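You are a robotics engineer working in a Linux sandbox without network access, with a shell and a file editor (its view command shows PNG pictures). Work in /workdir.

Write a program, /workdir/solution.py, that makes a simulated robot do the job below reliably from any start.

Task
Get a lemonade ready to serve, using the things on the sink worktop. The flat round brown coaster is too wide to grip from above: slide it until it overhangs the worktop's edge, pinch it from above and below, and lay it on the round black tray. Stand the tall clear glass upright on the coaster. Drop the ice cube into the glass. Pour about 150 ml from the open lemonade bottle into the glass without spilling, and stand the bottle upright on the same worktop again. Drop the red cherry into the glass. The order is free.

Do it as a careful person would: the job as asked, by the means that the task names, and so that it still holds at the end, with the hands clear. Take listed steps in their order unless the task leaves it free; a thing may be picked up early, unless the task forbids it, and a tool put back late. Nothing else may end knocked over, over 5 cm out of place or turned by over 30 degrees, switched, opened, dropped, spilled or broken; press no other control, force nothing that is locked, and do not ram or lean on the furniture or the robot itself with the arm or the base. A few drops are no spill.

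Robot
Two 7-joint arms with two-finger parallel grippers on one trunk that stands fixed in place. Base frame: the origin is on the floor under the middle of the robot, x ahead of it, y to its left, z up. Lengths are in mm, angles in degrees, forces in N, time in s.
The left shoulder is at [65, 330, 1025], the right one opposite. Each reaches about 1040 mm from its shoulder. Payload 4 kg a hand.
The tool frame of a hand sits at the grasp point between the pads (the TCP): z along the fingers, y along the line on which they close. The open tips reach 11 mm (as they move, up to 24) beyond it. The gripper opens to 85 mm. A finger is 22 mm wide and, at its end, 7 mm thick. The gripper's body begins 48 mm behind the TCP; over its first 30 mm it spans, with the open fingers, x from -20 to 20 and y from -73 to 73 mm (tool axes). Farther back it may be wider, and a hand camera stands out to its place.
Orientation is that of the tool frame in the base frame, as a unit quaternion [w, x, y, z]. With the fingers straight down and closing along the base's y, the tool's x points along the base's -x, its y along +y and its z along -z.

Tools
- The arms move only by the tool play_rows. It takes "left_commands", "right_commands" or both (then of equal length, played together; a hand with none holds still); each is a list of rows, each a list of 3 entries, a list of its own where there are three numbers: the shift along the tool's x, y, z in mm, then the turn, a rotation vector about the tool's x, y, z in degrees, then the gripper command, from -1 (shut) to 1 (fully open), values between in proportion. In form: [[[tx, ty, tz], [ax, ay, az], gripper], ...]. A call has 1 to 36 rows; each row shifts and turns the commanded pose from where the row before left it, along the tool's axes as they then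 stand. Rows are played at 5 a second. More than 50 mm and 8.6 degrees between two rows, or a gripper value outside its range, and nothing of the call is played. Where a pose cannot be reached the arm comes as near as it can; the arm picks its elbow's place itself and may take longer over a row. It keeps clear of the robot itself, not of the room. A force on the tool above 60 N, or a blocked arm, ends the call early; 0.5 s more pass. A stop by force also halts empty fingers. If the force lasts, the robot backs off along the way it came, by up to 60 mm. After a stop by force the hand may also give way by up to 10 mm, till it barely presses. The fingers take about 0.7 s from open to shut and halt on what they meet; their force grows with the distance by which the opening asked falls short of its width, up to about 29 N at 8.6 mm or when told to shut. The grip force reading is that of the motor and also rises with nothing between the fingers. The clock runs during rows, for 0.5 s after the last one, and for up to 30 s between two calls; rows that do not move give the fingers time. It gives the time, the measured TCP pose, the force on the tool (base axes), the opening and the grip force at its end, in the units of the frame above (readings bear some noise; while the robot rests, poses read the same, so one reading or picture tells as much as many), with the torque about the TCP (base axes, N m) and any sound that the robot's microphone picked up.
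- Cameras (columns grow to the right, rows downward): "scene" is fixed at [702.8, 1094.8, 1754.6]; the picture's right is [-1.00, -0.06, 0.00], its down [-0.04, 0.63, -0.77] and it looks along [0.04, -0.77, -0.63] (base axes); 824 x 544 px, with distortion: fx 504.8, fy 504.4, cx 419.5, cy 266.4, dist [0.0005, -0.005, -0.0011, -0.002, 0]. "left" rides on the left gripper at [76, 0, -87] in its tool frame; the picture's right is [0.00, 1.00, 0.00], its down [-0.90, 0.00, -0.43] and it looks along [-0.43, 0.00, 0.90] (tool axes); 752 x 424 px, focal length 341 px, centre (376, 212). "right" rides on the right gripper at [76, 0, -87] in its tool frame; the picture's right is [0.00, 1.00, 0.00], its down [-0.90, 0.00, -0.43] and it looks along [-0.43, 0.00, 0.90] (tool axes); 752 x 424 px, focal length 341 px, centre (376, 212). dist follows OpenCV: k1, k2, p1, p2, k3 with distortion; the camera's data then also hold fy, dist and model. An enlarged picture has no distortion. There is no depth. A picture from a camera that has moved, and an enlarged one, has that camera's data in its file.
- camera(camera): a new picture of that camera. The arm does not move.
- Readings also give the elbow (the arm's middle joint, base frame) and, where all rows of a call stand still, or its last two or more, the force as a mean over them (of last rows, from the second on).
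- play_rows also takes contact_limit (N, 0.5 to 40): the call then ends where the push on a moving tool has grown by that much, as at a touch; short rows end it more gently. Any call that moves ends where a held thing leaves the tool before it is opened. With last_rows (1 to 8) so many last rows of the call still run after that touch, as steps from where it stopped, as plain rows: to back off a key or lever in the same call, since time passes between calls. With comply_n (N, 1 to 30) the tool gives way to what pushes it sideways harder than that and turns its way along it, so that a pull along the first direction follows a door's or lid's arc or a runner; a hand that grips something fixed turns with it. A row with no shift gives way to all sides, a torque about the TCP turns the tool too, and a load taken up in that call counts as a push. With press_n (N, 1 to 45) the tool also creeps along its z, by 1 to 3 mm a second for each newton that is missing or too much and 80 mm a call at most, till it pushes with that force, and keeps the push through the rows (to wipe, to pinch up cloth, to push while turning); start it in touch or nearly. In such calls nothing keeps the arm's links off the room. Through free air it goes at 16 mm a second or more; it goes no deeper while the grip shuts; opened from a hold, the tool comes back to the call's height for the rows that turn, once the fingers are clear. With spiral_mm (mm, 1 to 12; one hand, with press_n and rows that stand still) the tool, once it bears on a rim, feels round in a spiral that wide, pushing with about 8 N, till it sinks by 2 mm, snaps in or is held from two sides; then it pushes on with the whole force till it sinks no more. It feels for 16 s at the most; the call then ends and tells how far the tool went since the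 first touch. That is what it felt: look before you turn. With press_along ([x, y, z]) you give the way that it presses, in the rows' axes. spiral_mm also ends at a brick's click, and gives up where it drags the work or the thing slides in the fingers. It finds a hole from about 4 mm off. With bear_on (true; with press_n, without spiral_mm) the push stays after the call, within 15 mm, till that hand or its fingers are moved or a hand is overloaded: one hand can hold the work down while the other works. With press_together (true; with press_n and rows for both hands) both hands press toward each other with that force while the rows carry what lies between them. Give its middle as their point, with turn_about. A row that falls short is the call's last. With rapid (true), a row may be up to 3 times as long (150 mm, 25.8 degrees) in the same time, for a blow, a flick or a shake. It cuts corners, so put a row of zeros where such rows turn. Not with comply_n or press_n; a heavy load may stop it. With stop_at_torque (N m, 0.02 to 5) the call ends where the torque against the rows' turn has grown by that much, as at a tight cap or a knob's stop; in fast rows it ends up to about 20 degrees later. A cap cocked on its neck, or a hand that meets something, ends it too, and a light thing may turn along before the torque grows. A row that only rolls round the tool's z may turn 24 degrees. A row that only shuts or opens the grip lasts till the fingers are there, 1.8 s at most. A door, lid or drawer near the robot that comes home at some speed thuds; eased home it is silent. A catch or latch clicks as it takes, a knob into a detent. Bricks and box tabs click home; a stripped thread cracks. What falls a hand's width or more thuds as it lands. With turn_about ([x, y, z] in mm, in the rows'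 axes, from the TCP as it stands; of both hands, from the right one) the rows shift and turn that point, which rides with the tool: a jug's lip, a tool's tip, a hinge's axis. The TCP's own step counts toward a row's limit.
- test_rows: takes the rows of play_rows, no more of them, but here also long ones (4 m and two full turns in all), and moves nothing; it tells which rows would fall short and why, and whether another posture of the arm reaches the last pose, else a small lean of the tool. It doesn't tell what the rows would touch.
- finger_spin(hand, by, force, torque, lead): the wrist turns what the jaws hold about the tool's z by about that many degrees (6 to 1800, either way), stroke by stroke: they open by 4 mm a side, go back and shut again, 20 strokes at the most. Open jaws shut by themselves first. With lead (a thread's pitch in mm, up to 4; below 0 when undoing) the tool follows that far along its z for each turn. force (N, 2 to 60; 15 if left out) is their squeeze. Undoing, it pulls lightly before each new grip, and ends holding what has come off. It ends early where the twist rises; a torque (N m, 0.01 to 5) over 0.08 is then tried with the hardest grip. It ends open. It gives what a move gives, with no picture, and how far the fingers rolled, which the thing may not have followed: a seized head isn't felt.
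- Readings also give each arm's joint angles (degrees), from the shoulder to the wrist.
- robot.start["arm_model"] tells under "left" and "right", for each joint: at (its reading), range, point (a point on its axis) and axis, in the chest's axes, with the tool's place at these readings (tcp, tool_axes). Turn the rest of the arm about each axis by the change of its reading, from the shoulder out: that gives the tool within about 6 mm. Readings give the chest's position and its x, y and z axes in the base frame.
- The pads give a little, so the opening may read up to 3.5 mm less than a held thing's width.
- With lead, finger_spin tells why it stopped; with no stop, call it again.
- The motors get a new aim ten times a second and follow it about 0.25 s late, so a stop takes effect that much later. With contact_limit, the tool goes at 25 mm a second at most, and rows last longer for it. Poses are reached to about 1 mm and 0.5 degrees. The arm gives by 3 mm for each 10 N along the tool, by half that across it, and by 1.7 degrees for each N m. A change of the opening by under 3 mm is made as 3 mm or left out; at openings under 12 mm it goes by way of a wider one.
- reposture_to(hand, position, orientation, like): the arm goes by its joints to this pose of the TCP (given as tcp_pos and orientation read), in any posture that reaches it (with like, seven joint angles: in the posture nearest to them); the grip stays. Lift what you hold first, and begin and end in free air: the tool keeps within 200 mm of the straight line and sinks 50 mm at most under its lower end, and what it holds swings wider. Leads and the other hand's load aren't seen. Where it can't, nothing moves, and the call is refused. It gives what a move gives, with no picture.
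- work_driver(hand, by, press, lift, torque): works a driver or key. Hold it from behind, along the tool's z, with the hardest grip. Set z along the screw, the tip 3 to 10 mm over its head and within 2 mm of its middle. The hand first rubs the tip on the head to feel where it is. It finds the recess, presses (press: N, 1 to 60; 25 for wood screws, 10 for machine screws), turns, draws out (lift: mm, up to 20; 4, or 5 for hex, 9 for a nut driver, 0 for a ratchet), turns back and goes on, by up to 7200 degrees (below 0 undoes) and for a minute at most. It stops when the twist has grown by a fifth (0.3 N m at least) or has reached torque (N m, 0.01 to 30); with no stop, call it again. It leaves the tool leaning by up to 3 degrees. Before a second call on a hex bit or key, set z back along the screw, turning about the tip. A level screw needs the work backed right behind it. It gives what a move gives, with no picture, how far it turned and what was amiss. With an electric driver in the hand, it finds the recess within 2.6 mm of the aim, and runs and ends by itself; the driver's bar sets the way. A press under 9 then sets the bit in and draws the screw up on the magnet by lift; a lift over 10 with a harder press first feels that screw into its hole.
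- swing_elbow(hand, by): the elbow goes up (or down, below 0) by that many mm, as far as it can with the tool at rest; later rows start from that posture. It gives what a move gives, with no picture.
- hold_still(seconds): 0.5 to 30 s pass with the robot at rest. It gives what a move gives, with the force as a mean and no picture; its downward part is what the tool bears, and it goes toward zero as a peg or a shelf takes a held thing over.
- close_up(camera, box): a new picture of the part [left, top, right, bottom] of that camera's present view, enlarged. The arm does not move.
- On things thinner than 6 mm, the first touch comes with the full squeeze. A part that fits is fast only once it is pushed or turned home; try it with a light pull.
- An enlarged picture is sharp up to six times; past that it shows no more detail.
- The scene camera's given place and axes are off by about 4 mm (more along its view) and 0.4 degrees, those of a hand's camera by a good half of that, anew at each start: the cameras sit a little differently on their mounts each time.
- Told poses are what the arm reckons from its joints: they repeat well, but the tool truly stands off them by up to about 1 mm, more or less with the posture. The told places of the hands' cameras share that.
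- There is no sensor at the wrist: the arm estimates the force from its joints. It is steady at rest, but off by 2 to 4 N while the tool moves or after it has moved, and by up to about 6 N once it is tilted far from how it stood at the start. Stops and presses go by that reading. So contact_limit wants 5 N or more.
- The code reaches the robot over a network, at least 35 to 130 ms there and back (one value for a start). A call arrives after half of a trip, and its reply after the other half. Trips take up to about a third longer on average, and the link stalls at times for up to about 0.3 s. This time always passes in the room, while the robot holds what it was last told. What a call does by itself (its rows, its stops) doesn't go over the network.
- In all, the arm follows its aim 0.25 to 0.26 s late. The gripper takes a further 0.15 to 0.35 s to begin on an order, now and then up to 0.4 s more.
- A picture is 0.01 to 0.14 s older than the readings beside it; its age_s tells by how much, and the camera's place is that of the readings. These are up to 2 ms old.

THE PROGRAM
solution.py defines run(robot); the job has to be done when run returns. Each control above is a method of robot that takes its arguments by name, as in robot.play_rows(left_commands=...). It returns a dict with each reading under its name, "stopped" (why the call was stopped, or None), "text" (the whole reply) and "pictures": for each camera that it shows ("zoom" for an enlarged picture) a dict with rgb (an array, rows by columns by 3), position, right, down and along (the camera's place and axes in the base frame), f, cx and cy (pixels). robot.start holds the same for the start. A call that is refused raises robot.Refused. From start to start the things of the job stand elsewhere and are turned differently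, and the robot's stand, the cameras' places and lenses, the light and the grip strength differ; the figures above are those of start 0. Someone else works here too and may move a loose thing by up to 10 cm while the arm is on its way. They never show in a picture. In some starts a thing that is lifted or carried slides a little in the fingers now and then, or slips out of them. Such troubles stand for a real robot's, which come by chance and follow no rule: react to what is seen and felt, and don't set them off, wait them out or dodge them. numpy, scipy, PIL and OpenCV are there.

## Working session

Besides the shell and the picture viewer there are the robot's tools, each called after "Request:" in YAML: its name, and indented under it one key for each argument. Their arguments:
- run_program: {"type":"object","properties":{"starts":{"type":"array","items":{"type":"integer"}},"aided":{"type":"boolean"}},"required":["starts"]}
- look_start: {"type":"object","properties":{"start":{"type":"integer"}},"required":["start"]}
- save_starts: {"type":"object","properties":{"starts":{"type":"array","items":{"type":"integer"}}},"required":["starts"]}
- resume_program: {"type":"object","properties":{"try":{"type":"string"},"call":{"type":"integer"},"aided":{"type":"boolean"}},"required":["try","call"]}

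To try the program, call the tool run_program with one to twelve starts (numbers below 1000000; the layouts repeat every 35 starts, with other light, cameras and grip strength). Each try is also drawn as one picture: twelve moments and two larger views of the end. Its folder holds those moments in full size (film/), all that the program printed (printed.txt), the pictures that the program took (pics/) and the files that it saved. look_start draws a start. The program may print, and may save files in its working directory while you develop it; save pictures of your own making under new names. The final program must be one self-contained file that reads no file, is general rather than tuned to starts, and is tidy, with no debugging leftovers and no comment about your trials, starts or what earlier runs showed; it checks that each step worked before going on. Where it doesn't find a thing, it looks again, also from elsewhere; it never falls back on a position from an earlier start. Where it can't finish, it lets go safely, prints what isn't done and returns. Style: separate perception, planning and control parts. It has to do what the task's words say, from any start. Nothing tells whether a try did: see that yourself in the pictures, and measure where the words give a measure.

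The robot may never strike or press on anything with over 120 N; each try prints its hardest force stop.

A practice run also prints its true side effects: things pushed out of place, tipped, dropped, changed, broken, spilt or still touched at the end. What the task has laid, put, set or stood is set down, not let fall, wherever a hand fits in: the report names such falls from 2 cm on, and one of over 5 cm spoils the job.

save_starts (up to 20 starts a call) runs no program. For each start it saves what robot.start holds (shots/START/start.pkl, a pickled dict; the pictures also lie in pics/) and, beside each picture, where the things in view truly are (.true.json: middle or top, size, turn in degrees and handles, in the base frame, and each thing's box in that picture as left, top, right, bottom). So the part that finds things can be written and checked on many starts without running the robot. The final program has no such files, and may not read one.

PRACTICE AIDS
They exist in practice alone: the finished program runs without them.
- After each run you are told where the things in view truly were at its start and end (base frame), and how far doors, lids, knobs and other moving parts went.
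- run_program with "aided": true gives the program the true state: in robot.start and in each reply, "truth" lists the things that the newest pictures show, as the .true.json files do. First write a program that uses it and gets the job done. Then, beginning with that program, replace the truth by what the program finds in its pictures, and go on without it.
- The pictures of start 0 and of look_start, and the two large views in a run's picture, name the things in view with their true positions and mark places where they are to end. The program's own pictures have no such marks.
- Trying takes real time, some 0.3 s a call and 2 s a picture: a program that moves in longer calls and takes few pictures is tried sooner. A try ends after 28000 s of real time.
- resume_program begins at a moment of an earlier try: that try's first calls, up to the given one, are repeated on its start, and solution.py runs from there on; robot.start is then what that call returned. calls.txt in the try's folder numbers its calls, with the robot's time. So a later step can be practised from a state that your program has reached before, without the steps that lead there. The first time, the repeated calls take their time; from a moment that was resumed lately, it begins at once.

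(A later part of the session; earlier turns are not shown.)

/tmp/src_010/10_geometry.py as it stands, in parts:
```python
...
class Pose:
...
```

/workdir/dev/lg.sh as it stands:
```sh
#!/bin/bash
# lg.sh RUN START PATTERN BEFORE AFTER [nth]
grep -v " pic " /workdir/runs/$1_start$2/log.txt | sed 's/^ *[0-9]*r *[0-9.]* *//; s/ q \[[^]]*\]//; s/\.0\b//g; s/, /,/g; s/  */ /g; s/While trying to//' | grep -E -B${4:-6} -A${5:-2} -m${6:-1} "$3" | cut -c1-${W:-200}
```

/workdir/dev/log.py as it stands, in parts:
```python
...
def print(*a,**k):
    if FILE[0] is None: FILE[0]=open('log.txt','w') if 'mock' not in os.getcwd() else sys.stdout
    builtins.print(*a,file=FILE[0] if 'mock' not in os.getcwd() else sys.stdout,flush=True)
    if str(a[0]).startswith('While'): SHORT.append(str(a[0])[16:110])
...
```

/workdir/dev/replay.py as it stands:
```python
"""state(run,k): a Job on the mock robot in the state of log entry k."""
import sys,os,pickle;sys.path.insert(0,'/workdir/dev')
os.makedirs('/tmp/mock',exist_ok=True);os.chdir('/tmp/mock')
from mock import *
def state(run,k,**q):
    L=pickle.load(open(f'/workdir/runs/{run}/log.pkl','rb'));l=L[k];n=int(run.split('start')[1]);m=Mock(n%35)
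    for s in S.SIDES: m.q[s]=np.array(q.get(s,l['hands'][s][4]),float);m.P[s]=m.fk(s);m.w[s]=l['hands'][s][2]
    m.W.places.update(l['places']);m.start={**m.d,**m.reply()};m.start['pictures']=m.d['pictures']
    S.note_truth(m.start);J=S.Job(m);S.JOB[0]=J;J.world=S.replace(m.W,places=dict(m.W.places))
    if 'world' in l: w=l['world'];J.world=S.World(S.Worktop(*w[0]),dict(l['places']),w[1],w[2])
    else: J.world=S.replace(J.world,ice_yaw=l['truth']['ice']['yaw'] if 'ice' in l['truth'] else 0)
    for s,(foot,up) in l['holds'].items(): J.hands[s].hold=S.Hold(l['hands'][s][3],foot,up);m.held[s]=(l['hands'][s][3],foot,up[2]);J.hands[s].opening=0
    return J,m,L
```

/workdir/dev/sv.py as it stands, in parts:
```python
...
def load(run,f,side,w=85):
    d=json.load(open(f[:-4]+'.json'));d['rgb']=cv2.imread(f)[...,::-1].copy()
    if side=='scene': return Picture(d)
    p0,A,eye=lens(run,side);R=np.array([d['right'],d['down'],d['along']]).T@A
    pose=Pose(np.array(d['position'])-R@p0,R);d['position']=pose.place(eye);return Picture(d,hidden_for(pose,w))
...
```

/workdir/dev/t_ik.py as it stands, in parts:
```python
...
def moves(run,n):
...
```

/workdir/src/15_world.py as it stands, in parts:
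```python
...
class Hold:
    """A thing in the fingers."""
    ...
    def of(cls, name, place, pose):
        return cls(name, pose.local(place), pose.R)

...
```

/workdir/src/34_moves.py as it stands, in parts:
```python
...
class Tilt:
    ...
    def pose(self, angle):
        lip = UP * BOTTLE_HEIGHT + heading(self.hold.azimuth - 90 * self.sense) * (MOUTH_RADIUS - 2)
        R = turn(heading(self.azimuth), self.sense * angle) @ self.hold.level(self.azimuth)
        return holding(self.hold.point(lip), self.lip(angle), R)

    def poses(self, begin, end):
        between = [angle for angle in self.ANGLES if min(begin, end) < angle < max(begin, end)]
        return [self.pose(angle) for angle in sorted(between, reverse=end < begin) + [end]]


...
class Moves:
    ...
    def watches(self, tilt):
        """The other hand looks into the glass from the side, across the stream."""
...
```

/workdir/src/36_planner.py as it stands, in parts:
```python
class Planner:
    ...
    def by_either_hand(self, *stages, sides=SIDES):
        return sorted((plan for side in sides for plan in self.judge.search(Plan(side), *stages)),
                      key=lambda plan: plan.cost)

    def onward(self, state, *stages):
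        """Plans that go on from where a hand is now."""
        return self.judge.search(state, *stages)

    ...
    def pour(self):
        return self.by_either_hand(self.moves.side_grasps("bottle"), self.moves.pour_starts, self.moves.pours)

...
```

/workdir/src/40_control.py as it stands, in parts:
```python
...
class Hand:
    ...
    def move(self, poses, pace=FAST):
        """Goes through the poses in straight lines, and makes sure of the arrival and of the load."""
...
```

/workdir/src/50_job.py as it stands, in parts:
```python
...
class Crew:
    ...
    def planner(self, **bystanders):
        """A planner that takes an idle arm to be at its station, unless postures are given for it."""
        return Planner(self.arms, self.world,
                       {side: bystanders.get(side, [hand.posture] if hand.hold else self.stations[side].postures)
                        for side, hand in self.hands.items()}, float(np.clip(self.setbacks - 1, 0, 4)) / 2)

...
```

```bash
cd /workdir && export OMP_NUM_THREADS=1 OPENBLAS_NUM_THREADS=1; dev/build.sh dev/log.py; cat src/40_control.py src/30_arm.py; dev/lg.sh 020 4 "no way was found" 0 20 | tail -12; python - <<'E'
import pickle
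L=pickle.load(open('/workdir/runs/020_start4/log.pkl','rb'))
for k in range(84,len(L)): print(k,L[k]['tag'],L[k]['hands']['right'], L[k]['holds'].keys())
print(L[-1]['places'],L[-1]['world'])
E
```

```text
# ======================================================================
# Control
# ======================================================================

FAST, STEADY, SLOW, CREEP = (45.0, 8.0), (24.0, 4.5), (12.0, 3.0), (2.5, 1.0)   # mm and degrees a row
ROWS_A_CALL = 36
GRIPS = {  # the openings asked in turn, and the widths that the thing may then have; the soft cherry is eased into
    "coaster": ((0.0,), 3, 10), "glass": ((0.0,), 56, 68), "bottle": ((0.0,), 52, 70), "ice": ((0.0,), 21, 30),
    "cherry": ((28.0, 22.0, 17.7), 14, 23)}


class Trouble(Exception):
    """A step did not go as planned."""


class Link:
    """The calls to the robot, and its latest readings."""

    def __init__(self, robot):
        self.robot, self.readings = robot, robot.start

    @property
    def clock(self):
        return self.readings["clock"]

    def call(self, tool, **arguments):
        try:
            reply = getattr(self.robot, tool)(**arguments)
        except self.robot.Refused as refusal:
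            raise Trouble(f"{tool} was refused: {refusal}") from refusal
        if "left_tcp_pos" in reply:
            self.readings = reply
        return reply


class Hand:
    """One arm with its gripper and its camera."""

    def __init__(self, link, side):
        self.link, self.side = link, side
        self.opening, self.hold = OPEN, None
        self.goal, self.settles_at = None, -1.0
        self.lens = Picture(link.readings["pictures"][side]).in_frame(self.measured)
        self.eye = find_eye(self.lens)

    def reading(self, name):
        return self.link.readings[f"{self.side}_{name}"]

    @property
    def measured(self):
        w, x, y, z = self.reading("orientation")
        return Pose(np.array(self.reading("tcp_pos"), float), Rotation.from_quat([x, y, z, w]).as_matrix())

    @property
    def pose(self):
        """Where the hand comes to rest: the readings show that only a while after a move."""
        return self.goal if self.link.clock < self.settles_at else self.measured

    @property
    def posture(self):
        return np.array(self.reading("joint angles"), float)

    @property
    def width(self):
        return float(np.clip(self.reading("gripper_width"), 0.0, OPEN))

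    @property
    def state(self):
        """The hand as it is now, as the beginning of a plan."""
        return Plan(self.side, (self.pose,), (self.posture,), self.hold)

    def has(self, name):
        _, low, high = GRIPS[name]
        return low <= self.width <= high and self.reading("finger_force") > 0.8

    def rows(self, poses):
        """The rows that lead through these poses, the first of which is where the hand stands."""
        return [[a.local(b.p).tolist(), rotation_vector(a.R.T @ b.R).tolist(), 2 * self.opening / OPEN - 1]
                for a, b in zip(poses, poses[1:])]

    def play(self, poses, **options):
        """Plays a row for each step between the poses; gives the reason if the hand was stopped."""
        for begin in range(0, len(poses) - 1, ROWS_A_CALL):
            part, self.settles_at = poses[begin:begin + ROWS_A_CALL + 1], -1.0
            stopped = self.link.call("play_rows", **{f"{self.side}_commands": self.rows(part)}, **options)["stopped"]
            if stopped or (self.hold and not self.has(self.hold.name)):
                return stopped or "its load is gone"
            distance, angle = self.measured.gap(part[-1])
            if distance > 10 or angle > 4:
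                return f"it fell short by {distance:.0f} mm and {angle:.0f} degrees"
            self.goal, self.settles_at = part[-1], self.link.clock + 0.8
        return None

    def can_follow(self, poses):
        reply = self.link.call("test_rows", **{f"{self.side}_commands": self.rows([self.pose, *poses])})
        return "fall short" not in reply["text"]

    def move(self, poses, pace=FAST):
        """Goes through the poses in straight lines, and makes sure of the arrival and of the load."""
        passed = [self.pose]
        for pose in poses:
            if max(passed[-1].gap(pose)) > 0.7:
                passed += sweep([passed[-1], pose], *pace)
        stopped = self.play(passed[1:])
        if stopped:
            raise Trouble(f"the {self.side} hand was stopped: {stopped}")

    def carry(self, poses):
        """Like move, but makes sure first that the load has come up."""
        self.move(poses[:1], STEADY)
        self.move(poses[1:], STEADY)

    def nudge(self, pose):
        """Plays at least one row toward a pose, however near it is."""
        stopped = self.play(sweep([self.pose, pose], *SLOW))
        if stopped:
            raise Trouble(f"the {self.side} hand was stopped: {stopped}")

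    def feel(self, pose, force=7.0):
        """Creeps toward a pose until something is touched; tells whether something was."""
        touched = self.play(sweep([self.pose, pose], *CREEP), contact_limit=force)
        if self.hold and not self.has(self.hold.name):
            raise Trouble(f"the {self.hold.name} has left the {self.side} hand")
        return bool(touched)

    def swing(self, pose, posture):
        x, y, z, w = Rotation.from_matrix(pose.R).as_quat().tolist()
        self.settles_at = -1.0
        stopped = self.link.call("reposture_to", hand=self.side, position=pose.p.tolist(),
                                 orientation=[w, x, y, z], like=posture.tolist())["stopped"]
        if stopped:
            raise Trouble(f"the {self.side} arm was stopped: {stopped}")

    def open_to(self, opening):
        self.opening, self.hold = float(min(opening, OPEN)), None
        self.play([self.pose] * 2)

    def take(self, hold):
        """Shuts the fingers and makes sure that the thing is between them."""
        wide = self.opening
        for opening in GRIPS[hold.name][0]:
            self.open_to(opening)
        if not self.has(hold.name):
            width = self.width
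            self.open_to(wide)
            raise Trouble(f"the fingers shut to {width:.0f} mm and did not hold the {hold.name}")
        self.hold = hold

    def picture(self, around=None):
        """The camera's whole view, or the part of it around some points, enlarged."""
        if around is None:
            data = self.link.call("camera", camera=self.side)["pictures"][self.side]
        else:
            box = self.lens.box_around(self.pose.local(around))
            data = self.link.call("close_up", camera=self.side, box=box)["pictures"]["zoom"]
        pose, fingers = self.measured, [finger_parts(self.width, side) for side in (1, -1)]
        hidden = [np.vstack(pair) for parts in fingers for pair in zip(parts, parts[1:3])]
        hidden += [np.vstack([parts[2], parts[2] - UP * 25]) for parts in fingers]
        return Picture({**data, "position": pose.place(self.eye)}, [pose.place(part) for part in hidden])


# ======================================================================
# Planning
# ======================================================================

SIDES = ("right", "left")
OTHER = {"left": "right", "right": "left"}


class Arm:
    """Kinematics of one arm, for many postures at once (angles in degrees)."""

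    ELBOW, WRIST = 13, 20    # among the points along the arm

    def __init__(self, model, chest, chest_axes):
        axes = np.array(chest_axes, float)
        self.rest = np.array(model["at"])
        self.low, self.high = np.array(model["range"]).T
        self.points = np.array(chest) + np.array(model["point"]) @ axes
        self.axes = unit(np.array(model["axis"]) @ axes)
        self.tcp = np.array(chest) + np.array(model["tcp"]) @ axes
        self.tool = (np.array(model["tool_axes"]) @ axes).T
        self.skews = np.array([np.cross(np.eye(3), a) for a in self.axes])
        self.shoulder = vec(self.points[0], self.points[1][2])

    def forward(self, q):
        """TCP, tool axes, and a point on and the direction of each joint's axis."""
        angles = np.radians(q - self.rest)[..., None, None]
        R = np.eye(3) + np.sin(angles) * self.skews + (1 - np.cos(angles)) * (self.skews @ self.skews)
        for k in range(1, 7):
            R[:, k] = R[:, k - 1] @ R[:, k]
        spans = np.diff(np.vstack([self.points, self.tcp]), axis=0)
        ends = self.points[0] + np.cumsum((R @ spans[..., None])[..., 0], 1)
        points = np.concatenate([np.tile(self.points[0], (len(q), 1, 1)), ends[:, :-1]], 1)
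        return ends[:, -1], R[:, -1] @ self.tool, points, (R @ self.axes[..., None])[..., 0]

    def links(self, q):
        """Points along the arm, from its base to the TCP."""
        tcp, _, joints, _ = self.forward(q)
        knots = [joints[:, 0] - UP * 150, joints[:, 1], joints[:, 3], joints[:, 5], tcp]
        shares = np.linspace(0, 1, 7)[:, None, None]
        return np.concatenate([a + shares * (b - a) for a, b in zip(knots, knots[1:])]).transpose(1, 0, 2)

    def solve(self, q, poses, rounds, raise_elbow=False):
        """Postures near q that reach the poses, and what they miss in mm."""
        p, R, lever = np.array([pose.p for pose in poses]), np.array([pose.R for pose in poses]), 250.0
        low, high = np.minimum(self.low, q), np.maximum(self.high, q)
        for step in range(rounds + 1):
            at, axes_now, points, axes = self.forward(q)
            rest = R @ axes_now.transpose(0, 2, 1)
            sine = (rest - rest.transpose(0, 2, 1))[:, [2, 0, 1], [1, 2, 0]] / 2 + 1e-9
            angle = np.arctan2(np.linalg.norm(sine, axis=1), (np.trace(rest, axis1=1, axis2=2) - 1) / 2)
            error = np.hstack([p - at, lever * angle[:, None] * unit(sine)])
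            miss = np.linalg.norm(error, axis=1)
            if step == rounds:
                return q, miss
            J = np.concatenate([np.cross(axes, at[:, None] - points), lever * axes], 2)
            inverse = J @ np.linalg.inv(J.transpose(0, 2, 1) @ J + 100.0 * np.eye(6))
            wish = np.zeros_like(q)
            if raise_elbow and step < rounds - 2:
                wish[:, :3] = np.cross(axes[:, :3], points[:, 3:4] - points[:, :3])[..., 2] / 1500
                wish[:, 2] -= 0.05 * np.radians(q[:, 2])
                wish += 0.01 * (np.maximum(self.low + 25 - q, 0) - np.maximum(q - self.high + 25, 0))
            error -= np.einsum("njk,nj->nk", J, wish)
            change = np.degrees(wish + np.einsum("njk,nk->nj", inverse, error))
            change /= np.maximum(1.0, np.abs(change).max(1, keepdims=True) / 25.0)
            q = np.clip(q + change, low, high)

    def postures_for(self, poses):
        """Elbow-up postures for the poses: all with the wrist bent down, then all with it bent up."""
        poses = poses * 2
        R = np.array([pose.R for pose in poses])
        wrist = np.array([pose.backed(WRIST_LENGTH).p for pose in poses]) - self.shoulder
        q = np.tile([0.0, 25.0, 0.0, 95.0, 0.0, 50.0, 0.0], (len(poses), 1))
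        q[:, 0] = np.degrees(np.arctan2(wrist[:, 1], wrist[:, 0])) * np.sign(self.axes[0][2])
        q[len(poses) // 2:, 5] *= -1
        _, axes_now, _, axes = self.forward(q)
        rest = axes_now.transpose(0, 2, 1) @ R
        roll = np.arctan2(rest[:, 1, 0] - rest[:, 0, 1], rest[:, 0, 0] + rest[:, 1, 1])
        q[:, 6] = np.degrees(roll) * np.sign(np.einsum("nk,nk->n", axes[:, 6], axes_now[:, :, 2]))
        return self.solve(np.clip(q, self.low, self.high), poses, 25, raise_elbow=True)[0]

    def elbow_height(self, q):
        return self.links(q)[:, self.ELBOW, 2] - self.shoulder[2]

    def moment(self, links, load):
        """The moment of the arm's weight about the shoulder in N m, with a load of so many kg in the hand."""
        levers = (links - self.shoulder)[..., :2] / 100
        own = 2 * levers[:, self.ELBOW] + 2 * levers[:, self.WRIST] + levers[:, -1]
        return np.linalg.norm(own + load[:, None] * levers[:, -1], axis=1)

    def swivel(self, links):
        """Degrees by which the plane of upper arm and forearm leans to one side."""
        normals = unit(np.cross(links[:, self.ELBOW] - self.shoulder, links[:, self.WRIST] - self.shoulder) + 1e-6)
        return np.degrees(np.arcsin(np.abs(normals[:, 2])))

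    def slack(self, q):
        """Degrees left to the nearest joint limit."""
        return np.minimum(q - self.low, self.high - q).min(-1)
 pour the lemonade: no way was found to tip the bottle over the glass and watch it.
 pour the lemonade: no way was found to tip the bottle over the glass and watch it.
 pour the lemonade: no way was found to tip the bottle over the glass and watch it.
 pour the lemonade: no way was found to tip the bottle over the glass and watch it.
 pour the lemonade: no way was found to tip the bottle over the glass and watch it.
402.7 r play 3 [907,-185,1075] F [1,-1,-2] w 57.6 39.1 bottle[2,-1,1] t0 
404.1 r play 4 [907,-185,1075] F [1,-1,-2] w 57.6 38.5 bottle[2,-1,1] t0 
411.1 r play 33 [906,-184,1010] F [0,0,-1] w 57.6 38.4 bottle[2,-1,2] t0 stopped in row 32 (right hand): the force on the tool changed by as much as was asked; the commanded pose now ["stopped in row 
412.3 r play 1 [906,-184,1010] F [0,0,0] w 85.2 0 
414.8 r play 9 [786,-206,1119] F [0,0,0] w 85.2 0.1 
 look 88 stand:bottle 0.72 0.15 err [-1,1,0]
UNDONE ['pour the lemonade']
84 approach:bottle (array([ 865.5, -180.7, 1023.8]), array([[ 3.42821547e-01, -9.31210117e-02,  9.34773697e-01],
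       [-3.13523004e-02, -9.95654513e-01, -8.76876529e-02],
       [ 9.38877212e-01,  7.53911038e-04, -3.44251378e-01]]), 85.0, None, array([-128.1,  -73. ,  -93.7,   81.4, -121.3,   29.9,   53.1])) dict_keys([])
85 approach:bottle (array([ 865.5, -180.7, 1023.8]), array([[ 3.42821547e-01, -9.31210117e-02,  9.34773697e-01],
       [-3.13523004e-02, -9.95654513e-01, -8.76876529e-02],
       [ 9.38877212e-01,  7.53911038e-04, -3.44251378e-01]]), 85.0, None, array([-128.1,  -73. ,  -93.7,   81.4, -121.3,   29.9,   53.1])) dict_keys([])
86 approach:bottle (array([ 885.9, -182.4, 1017. ]), array([[ 3.42821547e-01, -9.31210117e-02,  9.34773697e-01],
       [-3.13523004e-02, -9.95654513e-01, -8.76876529e-02],
       [ 9.38877212e-01,  7.53911038e-04, -3.44251378e-01]]), 85.0, None, array([-130.8,  -74. ,  -94.8,   77.1, -119.8,   28.7,   50.7])) dict_keys([])
87 approach:bottle (array([ 885.9, -182.4, 1017. ]), array([[ 3.42821547e-01, -9.31210117e-02,  9.34773697e-01],
       [-3.13523004e-02, -9.95654513e-01, -8.76876529e-02],
       [ 9.38877212e-01,  7.53911038e-04, -3.44251378e-01]]), 85.0, None, array([-130.8,  -74. ,  -94.8,   77.1, -119.8,   28.7,   50.7])) dict_keys([])
88 stand:bottle (array([ 786.5, -206.2, 1119.3]), array([[ 0.34287898,  0.17634039,  0.92267983],
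       [ 0.05580099, -0.98431153,  0.16738297],
       [ 0.93772078, -0.00590566, -0.34733971]]), 85.0, None, array([-128.3,  -57.3,  -89.2,   96.2, -124.5,   55.7,   78.5])) dict_keys([])
89 stand:bottle (array([ 786.5, -206.2, 1119.3]), array([[ 0.34287898,  0.17634039,  0.92267983],
       [ 0.05580099, -0.98431153,  0.16738297],
       [ 0.93772078, -0.00590566, -0.34733971]]), 85.0, None, array([-128.3,  -57.3,  -89.2,   96.2, -124.5,   55.7,   78.5])) dict_keys([])
{'tray': array([ 542.66666667, -471.62962963,  910.        ]), 'bottle': array([ 907.6486746, -183.7624869,  910.       ]), 'coaster': array([ 542.66666667, -474.2962963 ,  914.        ]), 'cherry': array([ 542.        , -477.62962963,  934.        ]), 'cap': array([ 884.31534126, -315.09582023,  910.        ]), 'glass': array([ 542.        , -477.62962963,  920.        ]), 'ice': array([ 542.        , -477.62962963,  934.        ])} ((array([ 373.01954043, -300.12871997,  910.        ]), np.float64(-44.86557807130331), -549.0, 661.0), [(array([ 839.40127504, -564.24477139,  910.        ]), 60.0, 280.0), (array([ 609.06307763, -758.7818594 ,  910.        ]), 60.0, 280.0)], np.float64(52.5))
```

```bash
cd /workdir && export OMP_NUM_THREADS=1 OPENBLAS_NUM_THREADS=1; cat src/52_look.py src/54_steps.py; cat > /tmp/r4.py <<'E'
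import sys;sys.path.insert(0,'/workdir/dev')
from replay import *
J,m,L=state('020_start4',87)
np.set_printoptions(precision=0,suppress=True)
h=J.hands['right'];print(J.arms['right'].low,J.arms['right'].high)
P=J.planner()
plans=P.pour()
for p in plans[:6]: print(p.side,round(p.cost,2),p.legs[0].poses[-1].p,p.postures[0],p.postures[5],p.postures[-1],p.legs[-1].tilt.azimuth)
g=S.Pose(np.array([907,-185,1010.]),h.pose.R);h.move([g]);h.hold=S.Hold.of('bottle',J.world.places['bottle'],h.pose);print(h.posture)
P=J.planner()
print(len(P.onward(h.state,P.moves.pour_starts)))
ps=P.onward(h.state,P.moves.pour_starts,P.moves.pours)
for p in P.onward(h.state,P.moves.pour_starts): print('s',round(p.cost,2),p.postures[-1],p.legs[-1].tilt.azimuth)
for p in ps:
    w=J.planner(right=p.postures).by_either_hand(P.moves.watches(p.legs[-1].tilt),sides=['left'])
    print(round(p.cost,2),p.postures[-1],p.legs[-1].tilt.azimuth,len(w))
E
python /tmp/r4.py 2>&1 | tail -40
```

```text
    # ---- looking ----

    SURVEYS = (  # inward and leftward of the point looked at, slant toward the middle, elevation, distance
        [(inward, 350 * side, slant * -side, elevation, distance) for side in (1, -1) for
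         inward, slant, elevation, distance in ((160, -35, 57, 530), (390, -20, 42, 660), (390, 20, 42, 660),
                                                (160, 35, 57, 530))],
        [(inward, leftward, slant, 50, 560) for leftward in (-480, -200, 200, 480)
         for inward, slant in ((130, -25), (400, 25))])

    def view(self, target, slant, elevation, distance):
        """Brings the camera of a free hand to see a target; gives that hand, or None if it cannot get there."""
        planner = self.planner()
        stage = planner.moves.views(target, self.world.worktop.azimuth + slant, elevation, distance)
        try:
            plans = planner.by_either_hand(stage, sides=[side for side in SIDES if not self.hands[side].hold])
            return self.hands[self.begin(plans, "look there").side]
        except Trouble:
            return None

    def tour(self, views):
        """Pictures of the worktop from these views."""
        pictures = []
        for inward, leftward, *sight in views:
            target = self.world.worktop.at(inward, leftward)
            hand = self.view(target, *sight)
            if hand:
                pictures += [hand.picture(), hand.picture(target + np.vstack([circle(230, 12), circle(130, 12) + UP * 160]))]
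        return pictures

    def glance(self):
        """A first idea of the room, from all three cameras as they stand."""
        scene = Picture(self.link.call("camera", camera="scene")["pictures"]["scene"])
        return find_room([scene] + [hand.picture() for hand in self.hands.values()])

    def survey(self):
        """Finds the worktop and everything on it, from more sides while something is missing."""
        found, pictures = self.glance() or self.glance(), []
        if found is None:
            raise Lost("tray")
        for views in self.SURVEYS:
            self.world = unexplored(found)
            pictures += self.tour(views)
            self.world = found = find_all(pictures) or found
            if all(name in self.world.places or self.search(name, pictures) for name in WIDTHS):
                break

    def inspect(self, name, place, slants):
        """Looks around a place from close by, till the thing is seen plainly or from two sides; tells whether."""
        height, others, hints = SHAPES[name][-1][1], self.world.with_place(name, None), []
        for slant in slants:
            hand = self.view(place + UP * height / 2, slant, 48, 260 + height + 200 * (name == "tray"))
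            if hand:
                pictures = [hand.picture(), hand.picture(place + corners((-55, 55), (-55, 55), (0, height)))]
                found = sightings(others, name, pictures, place)[0]
                if found.score >= SEEN[name]:
                    plain = found.score >= SEEN[name] + 0.12 and apart(found.place, place) < 30
                    if plain or any(apart(found.place, hint) < 10 for hint in hints):
                        self.world = noted(self.world, name, found)
                        return True
                    place = found.place
                    hints.append(place)
        return False

    def search(self, name, pictures):
        """Inspects the places at which these pictures hint at a thing; tells whether it was found."""
        guesses = sightings(self.world, name, pictures)[:4]
        return any(self.inspect(name, guess.place, (20, -35, 0)) for guess in guesses)

    def look_for(self, name, hand):
        """Finds a thing again near its last place, and notices what else was moved; gives the whole view."""
        around = self.world.places[name] + body_points(name) * [1.6, 1.6, 1.15]
        pictures = [hand.picture(), hand.picture(around)]
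        held = [other.hold.name for other in self.hands.values() if other.hold]
        self.world = notice_moves(self.world, pictures, but=(name, *held))
        found = find_near(self.world, name, pictures)
        if found is None:
            raise Lost(name)
        self.world = noted(self.world, name, found)
        return pictures[0]

    def relocate(self, name):
        """Looks for a lost thing from other sides, and then all over the worktop; tells whether it was found."""
        if name in self.world.places and self.inspect(name, self.world.places[name], (0, -45, 45, 20)):
            return True
        known, pictures = self.world if name == "tray" else self.world.with_place(name, None), []
        for views in self.SURVEYS:
            self.world = unexplored(known)
            pictures += self.tour(views)
            self.world = known
            if self.search(name, pictures):
                return True
        return False


class Job(Crew):
    """The steps of the job."""

    def __init__(self, robot):
        super().__init__(robot)
        self.poured = 0.0

    def place_of(self, name):
        if name not in self.world.places:
            raise Lost(name)
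        return self.world.places[name]

    def plans_for(self, name, plan_step):
        """Plans for a step with a thing; the glass or the bottle is first stood aside if it is in the way."""
        plans = plan_step(self.planner())
        aside = [] if plans else self.planner().make_room(plan_step, name)
        if aside:
            hold, down = aside[0].hold, aside[0].legs[1].poses[-1]
            self.stand(self.take_upright(hold.name, aside), down.place(hold.foot))
            raise Changed(f"the {hold.name} was in the way")
        return plans

    def approach(self, name, plans):
        """Brings a hand near a thing, looking at it on the way; gives the hand and the rest of its leg."""
        plan, planned = self.begin(plans, f"take the {name}"), self.world
        hand, leg, shift = self.hands[plan.side], plan.legs[0], np.zeros(3)
        for pose in leg.poses[:leg.looks]:
            hand.move([pose.moved(shift)], STEADY)
            self.look_for(name, hand)
            shift = self.world.places[name] - planned.places[name]
            turned = abs(wrap(self.world.ice_yaw - planned.ice_yaw, 90)) if name == "ice" else 0.0
            room = self.present_planner().judge.hand_gap(hand.side, [p.moved(shift) for p in leg.poses], leg)
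            if np.linalg.norm(shift) > 15 or turned > 10 or room < -3:
                raise Changed(f"the {name} or something near it is not where it was")
        return hand, replace(leg, poses=[pose.moved(shift) for pose in leg.poses[leg.looks:]])

    def shift_of(self, name, hand, planned):
        """Looks at the thing to which a hand is bringing something; gives how far it is off the planned place."""
        self.look_for(name, hand)
        if apart(planned, self.world.places[name]) > 15:
            raise Changed(f"the {name} is not where it was")
        return self.world.places[name] - planned

    # ---- the coaster ----

    def draw_coaster_to_edge(self):
        hand, leg = self.approach("coaster", self.plans_for("coaster", Planner.push))
        start = leg.poses[-1]
        hand.move([start.moved(UP * 10)], SLOW)
        touched = hand.feel(start.moved(-UP * 12), 6.0)
        rise = hand.pose.p[2] - start.p[2]
        if not touched or rise > 3.0:
            raise Trouble("the fingertips did not come down on the worktop")
        hand.move([start.moved(UP * (rise + 1.8))], CREEP)
        moves = self.planner().moves
        drawn = next(moves.draws(replace(hand.state, hold=leg.takes)), None)
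        if drawn is None:
            raise Changed("the coaster would come too near the worktop's corner")
        hand.move(drawn.poses, SLOW)
        self.world = self.world.with_place("coaster", self.world.set_down("coaster", hand.pose.place(leg.takes.foot)))
        hand.move(next(moves.leaves(replace(hand.state, hold=leg.takes))).poses, STEADY)
        self.look_for("coaster", hand)

    def pinch_coaster(self):
        plans = self.planner().pinch()
        if not plans:
            self.draw_coaster_to_edge()
            plans = self.planner().pinch()
        hand, leg = self.approach("coaster", plans)
        before, pinch = leg.poses
        hand.move([before, pinch.backed(16)], STEADY)
        if hand.feel(pinch):
            hand.move([hand.pose.backed(8)], SLOW)
        hand.take(Hold.of("coaster", self.world.places["coaster"], hand.pose))
        return hand

    def lay_coaster(self):
        hand = self.holder("coaster") or self.pinch_coaster()
        self.stand_by(OTHER[hand.side])
        moves = self.planner().moves
        carry, lowering = self.onward(hand, moves.lays, moves.lowerings).legs
        hand.carry(carry.poses[:-1])
        with suppress(Lost):
            self.shift_of("tray", hand, self.world.places["tray"])
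        hand.move(carry.poses[-1:], SLOW)
        self.world = self.world.with_place("coaster", self.world.places["tray"] + UP * TRAY_FLOOR)
        hand.open_to(lowering.opening)
        hand.move(lowering.poses[:-1], (5.0, 1.0))
        hand.move(lowering.poses[-1:], STEADY)
        self.look_for("coaster", hand)

    # ---- glass and bottle ----

    def take_upright(self, name, plans):
        hand, leg = self.approach(name, plans)
        hand.move(leg.poses, SLOW)
        hand.take(leg.takes)
        return hand

    def mind_slide(self, hand):
        """Looks at the glass in the hand; if it has slid down, it needs a new plan."""
        old, hand.hold = hand.hold, find_slide(hand.picture(), hand.measured, hand.hold)
        if np.linalg.norm(hand.hold.foot - old.foot) > 10:
            raise Changed(f"the {old.name} has slid in the fingers")

    def stand(self, hand, goal, base=None):
        """Stands the held thing at a place, or on a base that is looked at before and after."""
        self.stand_by(OTHER[hand.side])
        name, moves, shift = hand.hold.name, self.planner().moves, np.zeros(3)
        carry, release = self.onward(hand, moves.carries(goal, bool(base)), moves.releases).legs
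        *way, over, down = carry.poses
        hand.carry(way)
        if base:
            self.mind_slide(hand)
            shift = self.shift_of(base, hand, self.world.places[base])
        hand.move([over.moved(shift)], STEADY)
        below = down.moved(shift - UP * 15)
        if not hand.feel(below) or (hand.pose.p[2] > down.p[2] + 8 and not hand.feel(below)):
            raise Trouble(f"the {name} met nothing to stand on")
        self.world = self.world.with_place(name, goal + shift)
        hand.open_to(OPEN)
        hand.move([pose.moved(hand.pose.p - down.p) for pose in release.poses], STEADY)
        if base:
            self.look_for(base, hand)
        self.look_for(name, hand)

    def stand_glass(self):
        goal = self.world.places["coaster"] + UP * COASTER_THICKNESS
        hand = self.holder("glass") or self.take_upright(
            "glass", self.plans_for("glass", lambda planner: planner.shift("glass", goal, halts=True)))
        self.stand(hand, self.world.places["coaster"] + UP * COASTER_THICKNESS, "coaster")

    # ---- ice and cherry ----

    def take_small(self, name):
        hand, leg = self.approach(name, self.plans_for(name, lambda planner: planner.drop(name)))
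        above, grasp = leg.poses
        hand.move([above], STEADY)
        if hand.feel(grasp):
            if hand.pose.gap(grasp)[0] > 6:
                raise Trouble(f"a finger came down on the {name}")
            hand.move([hand.pose.moved(UP * 3)], CREEP)
        hand.take(leg.takes)
        return hand

    def drop(self, name):
        hand = self.holder(name) or self.take_small(name)
        self.stand_by(OTHER[hand.side])
        *way, view, near, over = self.onward(hand, self.planner().moves.drops).legs[0].poses
        glass = self.world.places["glass"]
        lower_part = glass + corners((-40, 40), (-40, 40), (0, 75))
        hand.carry([*way, view])
        self.shift_of("glass", hand, glass)
        before = hand.picture(lower_part)
        hand.move([near], STEADY)
        shift = self.shift_of("glass", hand, glass)
        hand.move([over.moved(shift)], SLOW)
        hand.open_to(hand.width + 18)
        self.world = self.world.with_place(name, glass + shift + UP * GLASS_FLOOR)
        hand.move([near, view], STEADY)
        if novelty(before, hand.picture(lower_part), glass) < 3.0:
            self.make_sure_of_drop(name)
        else:
            self.look_for("glass", hand)

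    def make_sure_of_drop(self, name):
        """A thing that was let go over the glass but is not seen in it is there only if it is nowhere else."""
        inside = self.world.places[name]
        if not self.relocate(name):
            self.world = self.world.with_place(name, inside)
[-175. -126. -175.    2. -175. -117. -175.] [175. 126. 175. 145. 175. 117. 175.]
right 9.07 [ 908. -184. 1010.] [ 31.  27.  10.  96. -72. -25.  56.] [ 22.  50.   9.  74. -59. -20.  43.] [ 42.  32.  35. 127. -97. -81. 136.] -62.032398150156325
right 9.16 [ 908. -184. 1010.] [ 38.  36.   7.  79. -99. -46.  74.] [ 28.  56.  10.  63. -95. -35.  70.] [ 37.  31.  27. 127. -96. -86. 136.] -62.032398150156325
right 9.18 [ 908. -184. 1010.] [  41.   36.   13.   79.   78.   44. -105.] [  30.   56.   16.   63.   80.   33. -109.] [ 42.  32.  35. 127.  83.  82. -44.] -62.032398150156325
right 9.83 [ 908. -184. 1010.] [ 10.  24.  -0. 101.   1. -15.  -0.] [ 10.  49.   0.  78.   1. -16.  -1.] [  55.   38.   54.  127. -100.  -69.  138.] -62.032398150156325
right 9.83 [ 908. -184. 1010.] [ 10.  24.   0. 101.   1. -15.  -1.] [ 10.  49.   0.  78.   1. -16.  -1.] [  55.   39.   55.  127. -100.  -68.  138.] -62.032398150156325
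right 10.01 [ 908. -184. 1010.] [ 28.  30.   4. 103. -48. -39.  32.] [ 20.  53.   5.  78. -41. -33.  27.] [ 33.  24.  20. 133. -90. -85. 134.] -62.032398150156325
   11r  0.0    0.8 r play  1 [907, -185, 1010] F [0, 0, 0] w 85.0 0 q [-134, -75, -96, 72, -118, 27, 48]   ['']
[-134.  -75.  -96.   72. -118.   27.   48.]
5
s 3.03 [-169.  -21. -105.  135. -121.   61.  133.] -17.03239815015632
s 3.38 [-111.  -59.  -71.  133.  -78.   12.   25.] -62.032398150156325
s 3.76 [-138.  -28.  -83.  142. -138.   48.  128.] -32.032398150156325
s 3.87 [-108.  -44.  -83.  133. -103.   -8.   51.] -62.032398150156325
s 4.14 [-122.  -51.  -68.  141. -129.   35.   93.] -47.032398150156325
5.45 [-123.  -46. -114.  124. -102.  -57.  142.] -62.032398150156325 0
7.46 [-119.  -89.  -69.  124.  -18.   19.   53.] -62.032398150156325 0
9.82 [-130.  -99.  -54.  136. -116.   33.  148.] -47.032398150156325 0
```

```bash
cd /workdir && W=230 dev/lg.sh 020 26 "not in sight" 12 30 1; echo ------; W=330 dev/lg.sh 020 21 "was stopped" 8 6 1; echo -----; dev/lg.sh 020 14 "not in sight" 8 6 1; echo ----; grep -h novelty runs/020_*/log.txt | awk '{printf "%s ", $NF}'
```

```text
578.2 r play 3 [712,-317,1094] F [-1,-4,3] w 85 0.1 
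 look 132 approach:bottle 0.65 0.16 err [-1,1,0]
579.6 r play 2 [734,-318,1057] F [-1,-2,2] w 85 0.1 
 look 134 approach:bottle 0.66 0.25 err [-1,0,0]
581 r play 2 [755,-318,1020] F [-1,-2,0] w 85 0 
 look 136 approach:bottle 0.57 0.29 err [0,0,0]
582.2 r play 1 [778,-318,1015] F [-1,-4,3] w 85 0 
 look 138 approach:bottle 0.55 0.28 err [-1,1,0]
583.8 r play 2 [799,-317,1010] F [1,-3,1] w 85 0.1 
585.6 r play 1 [798,-316,1011] F [1,-2,4] w 56.6 36.4 
591.9 l play 21 [613,-183,1114] F [0,2,0] w 85 0 bottle[2,0,0] t0 
 look 140 pour:glass 0.29 0.23 err [-1,1,0]
 pour the lemonade: the glass is not in sight.
595.3 l play 4 [603,-263,1192] F [0,2,0] w 85 0 bottle[2,0,0] t0 
596.7 l play 1 [604,-266,1192] F [0,2,1] w 85 0.2 bottle[2,0,0] t0 
 inspect 144 glass [ 600. -497. 920.] True 0.59 0.52 [1,0,0]
599.2 l play 4 [615,-184,1114] F [-1,4,0] w 85 0 bottle[2,0,0] t0 
 look 146 pour:glass 0.30 0.25 err [1,0,0]
 pour the lemonade: the glass is not in sight.
601.5 l play 4 [604,-264,1191] F [1,2,1] w 85 0.1 bottle[2,0,0] t0 
602.9 l play 1 [605,-266,1191] F [0,3,1] w 85 0.1 bottle[2,0,0] t0 
 inspect 150 glass [ 602. -498. 920.] True 0.59 0.51 [1,-1,0]
605.6 l play 4 [615,-186,1114] F [0,2,0] w 85 0 bottle[2,0,0] t0 
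 look 152 pour:glass 0.34 0.31 err [1,-1,0]
 pour the lemonade: the glass is not in sight.
608 l play 5 [531,-218,1252] F [1,3,0] w 85 0.1 bottle[2,0,0] t0 
610.1 l play 3 [606,-262,1191] F [0,3,0] w 85 0 bottle[2,0,0] t0 
 inspect 156 glass [ 602. -499. 920.] True 0.58 0.51 [1,-2,0]
612.5 l play 4 [616,-187,1113] F [0,2,0] w 85 0 bottle[2,0,0] t0 
 look 158 pour:glass 0.32 0.30 err [1,-2,0]
 pour the lemonade: the glass is not in sight.
615.1 l play 5 [530,-220,1252] F [2,3,0] w 85 0 bottle[2,-1,0] t0 
617 l play 3 [604,-265,1191] F [0,3,0] w 85 0.1 bottle[2,-1,0] t0 
 inspect 162 glass [ 602. -500. 920.] True 0.59 0.51 [1,-1,0]
620.1 l play 4 [561,-187,1113] F [1,3,-1] w 85 0 bottle[2,-1,0] t0 
621.6 l play 4 [561,-188,1269] F [0,3,-1] w 85 0 bottle[2,-1,0] t0 
632.1 l repo 0 [560,-188,1270] F [0,3,0] w 85 0 bottle[2,-1,-1] t0 
633.4 l play 4 [560,-189,1114] F [0,5,-1] w 85 0 bottle[2,-1,0] t0 
 look 164 pour:glass 0.35 0.34 err [1,6,0]
635.3 r play 3 [798,-317,1075] F [0,-1,-2] w 56.6 35.9 bottle[2,0,-1] t0 
642 r play 30 [570,-603,1078] F [-1,-2,-2] w 56.6 34.8 bottle[1,0,0] t0 
 166 neck 0.57 [3. 0. 1.]
645.2 r play 12 [567,-603,1057] F [-2,-3,-2] w 56.6 35.5 bottle[-2,0,0] t45 
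------
97.5 r play 9 [688,-269,932] F [-2,0,1] w 55.1 0 stopped in row 8 (right hand): the force on the tool changed by as much as was asked; the commanded pose now l ["stopped in row 8 (right hand): the force on the tool changed by as much as was asked; the commanded pose now lies on the row's line,as far along as
98.2 r play 1 [689,-270,933] F [-2,0,0] w 55.1 0.1 
 truth: coaster [621,-270,913] -> [496,-269,913] tilt 0
101.4 r play 13 [543,-269,934] F [1,0,1] w 55.1 0.1 
103.7 r play 9 [502,-269,1044] F [0,3,0] w 55.1 0 
 look 27 draw_coaster_to_edge:coaster 0.83 0.17 err [-1,1,0]
108.4 r play 12 [290,-656,1270] F [0,1,0] w 85.3 0.2 
116.5 l play 21 [364,145,1109] F [0,0,1] w 50.5 0.1 stopped in row 15 (left hand): the arm was blocked (arm near the robot's body); the commanded pose is now the ["stopped in row 15 (left hand): the arm was blocked (arm near the robot's body); the commanded pose is now the measured one"]
 lay the coaster on the tray: the left hand was stopped: stopped in row 15 (left hand): the arm was blocked (arm near the robot's body); the commanded pose is now the measured one.
118.6 l play 4 [366,147,1269] F [0,-1,-2] w 50.5 0 
130 l repo 0 [406,-235,1270] F [-2,0,-2] w 50.5 0.1 
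131.7 l play 6 [405,-236,1033] F [-2,1,-1] w 50.5 0.1 
 look 29 approach:coaster 0.49 0.19 err [0,0,0]
134.5 l play 9 [434,-246,913] F [-2,2,-3] w 50.5 0.1 
136.5 l play 7 [450,-252,913] F [-2,1,-2] w 50.5 0 
-----
 look 23 approach:coaster 0.67 0.18 err [2,1,0]
120.3 r play 4 [788,-315,996] F [1,2,0] w 55.2 0 
 look 25 approach:coaster 0.69 0.20 err [1,0,0]
 truth: coaster [793,-313,913] -> [815,-307,913] tilt 0
122 r play 4 [857,-316,960] F [0,2,-1] w 55.2 0.1 
 truth: coaster [815,-307,913] -> [823,-305,913] tilt 0
 truth: coaster [823,-305,913] -> [864,-292,913] tilt 0
 look 27 approach:coaster 0.28 0.24 err [-70,-21,0]
 lay the coaster on the tray: the coaster is not in sight.
125.5 r play 5 [659,-314,1004] F [-1,4,0] w 85.2 0 
129.2 r play 6 [775,-196,1005] F [-2,3,-1] w 85.2 0.1 
 inspect 31 coaster [ 794. -313. 910.] True 0.80 0.19 [0,1,0]
134.5 r play 4 [802,-262,1065] F [-1,3,-2] w 55.2 0.1 
 look 33 approach:coaster 0.58 0.19 err [0,1,0]
136.6 r play 4 [857,-288,996] F [-2,1,-1] w 55.2 0.1 
----
17.8 7.6 37.9 14.9 31.2 12.2 14.5 15.4 29.9 38.7 44.0 13.3 44.4 17.0 36.9 16.9 18.9 18.8 17.4 15.4 
```

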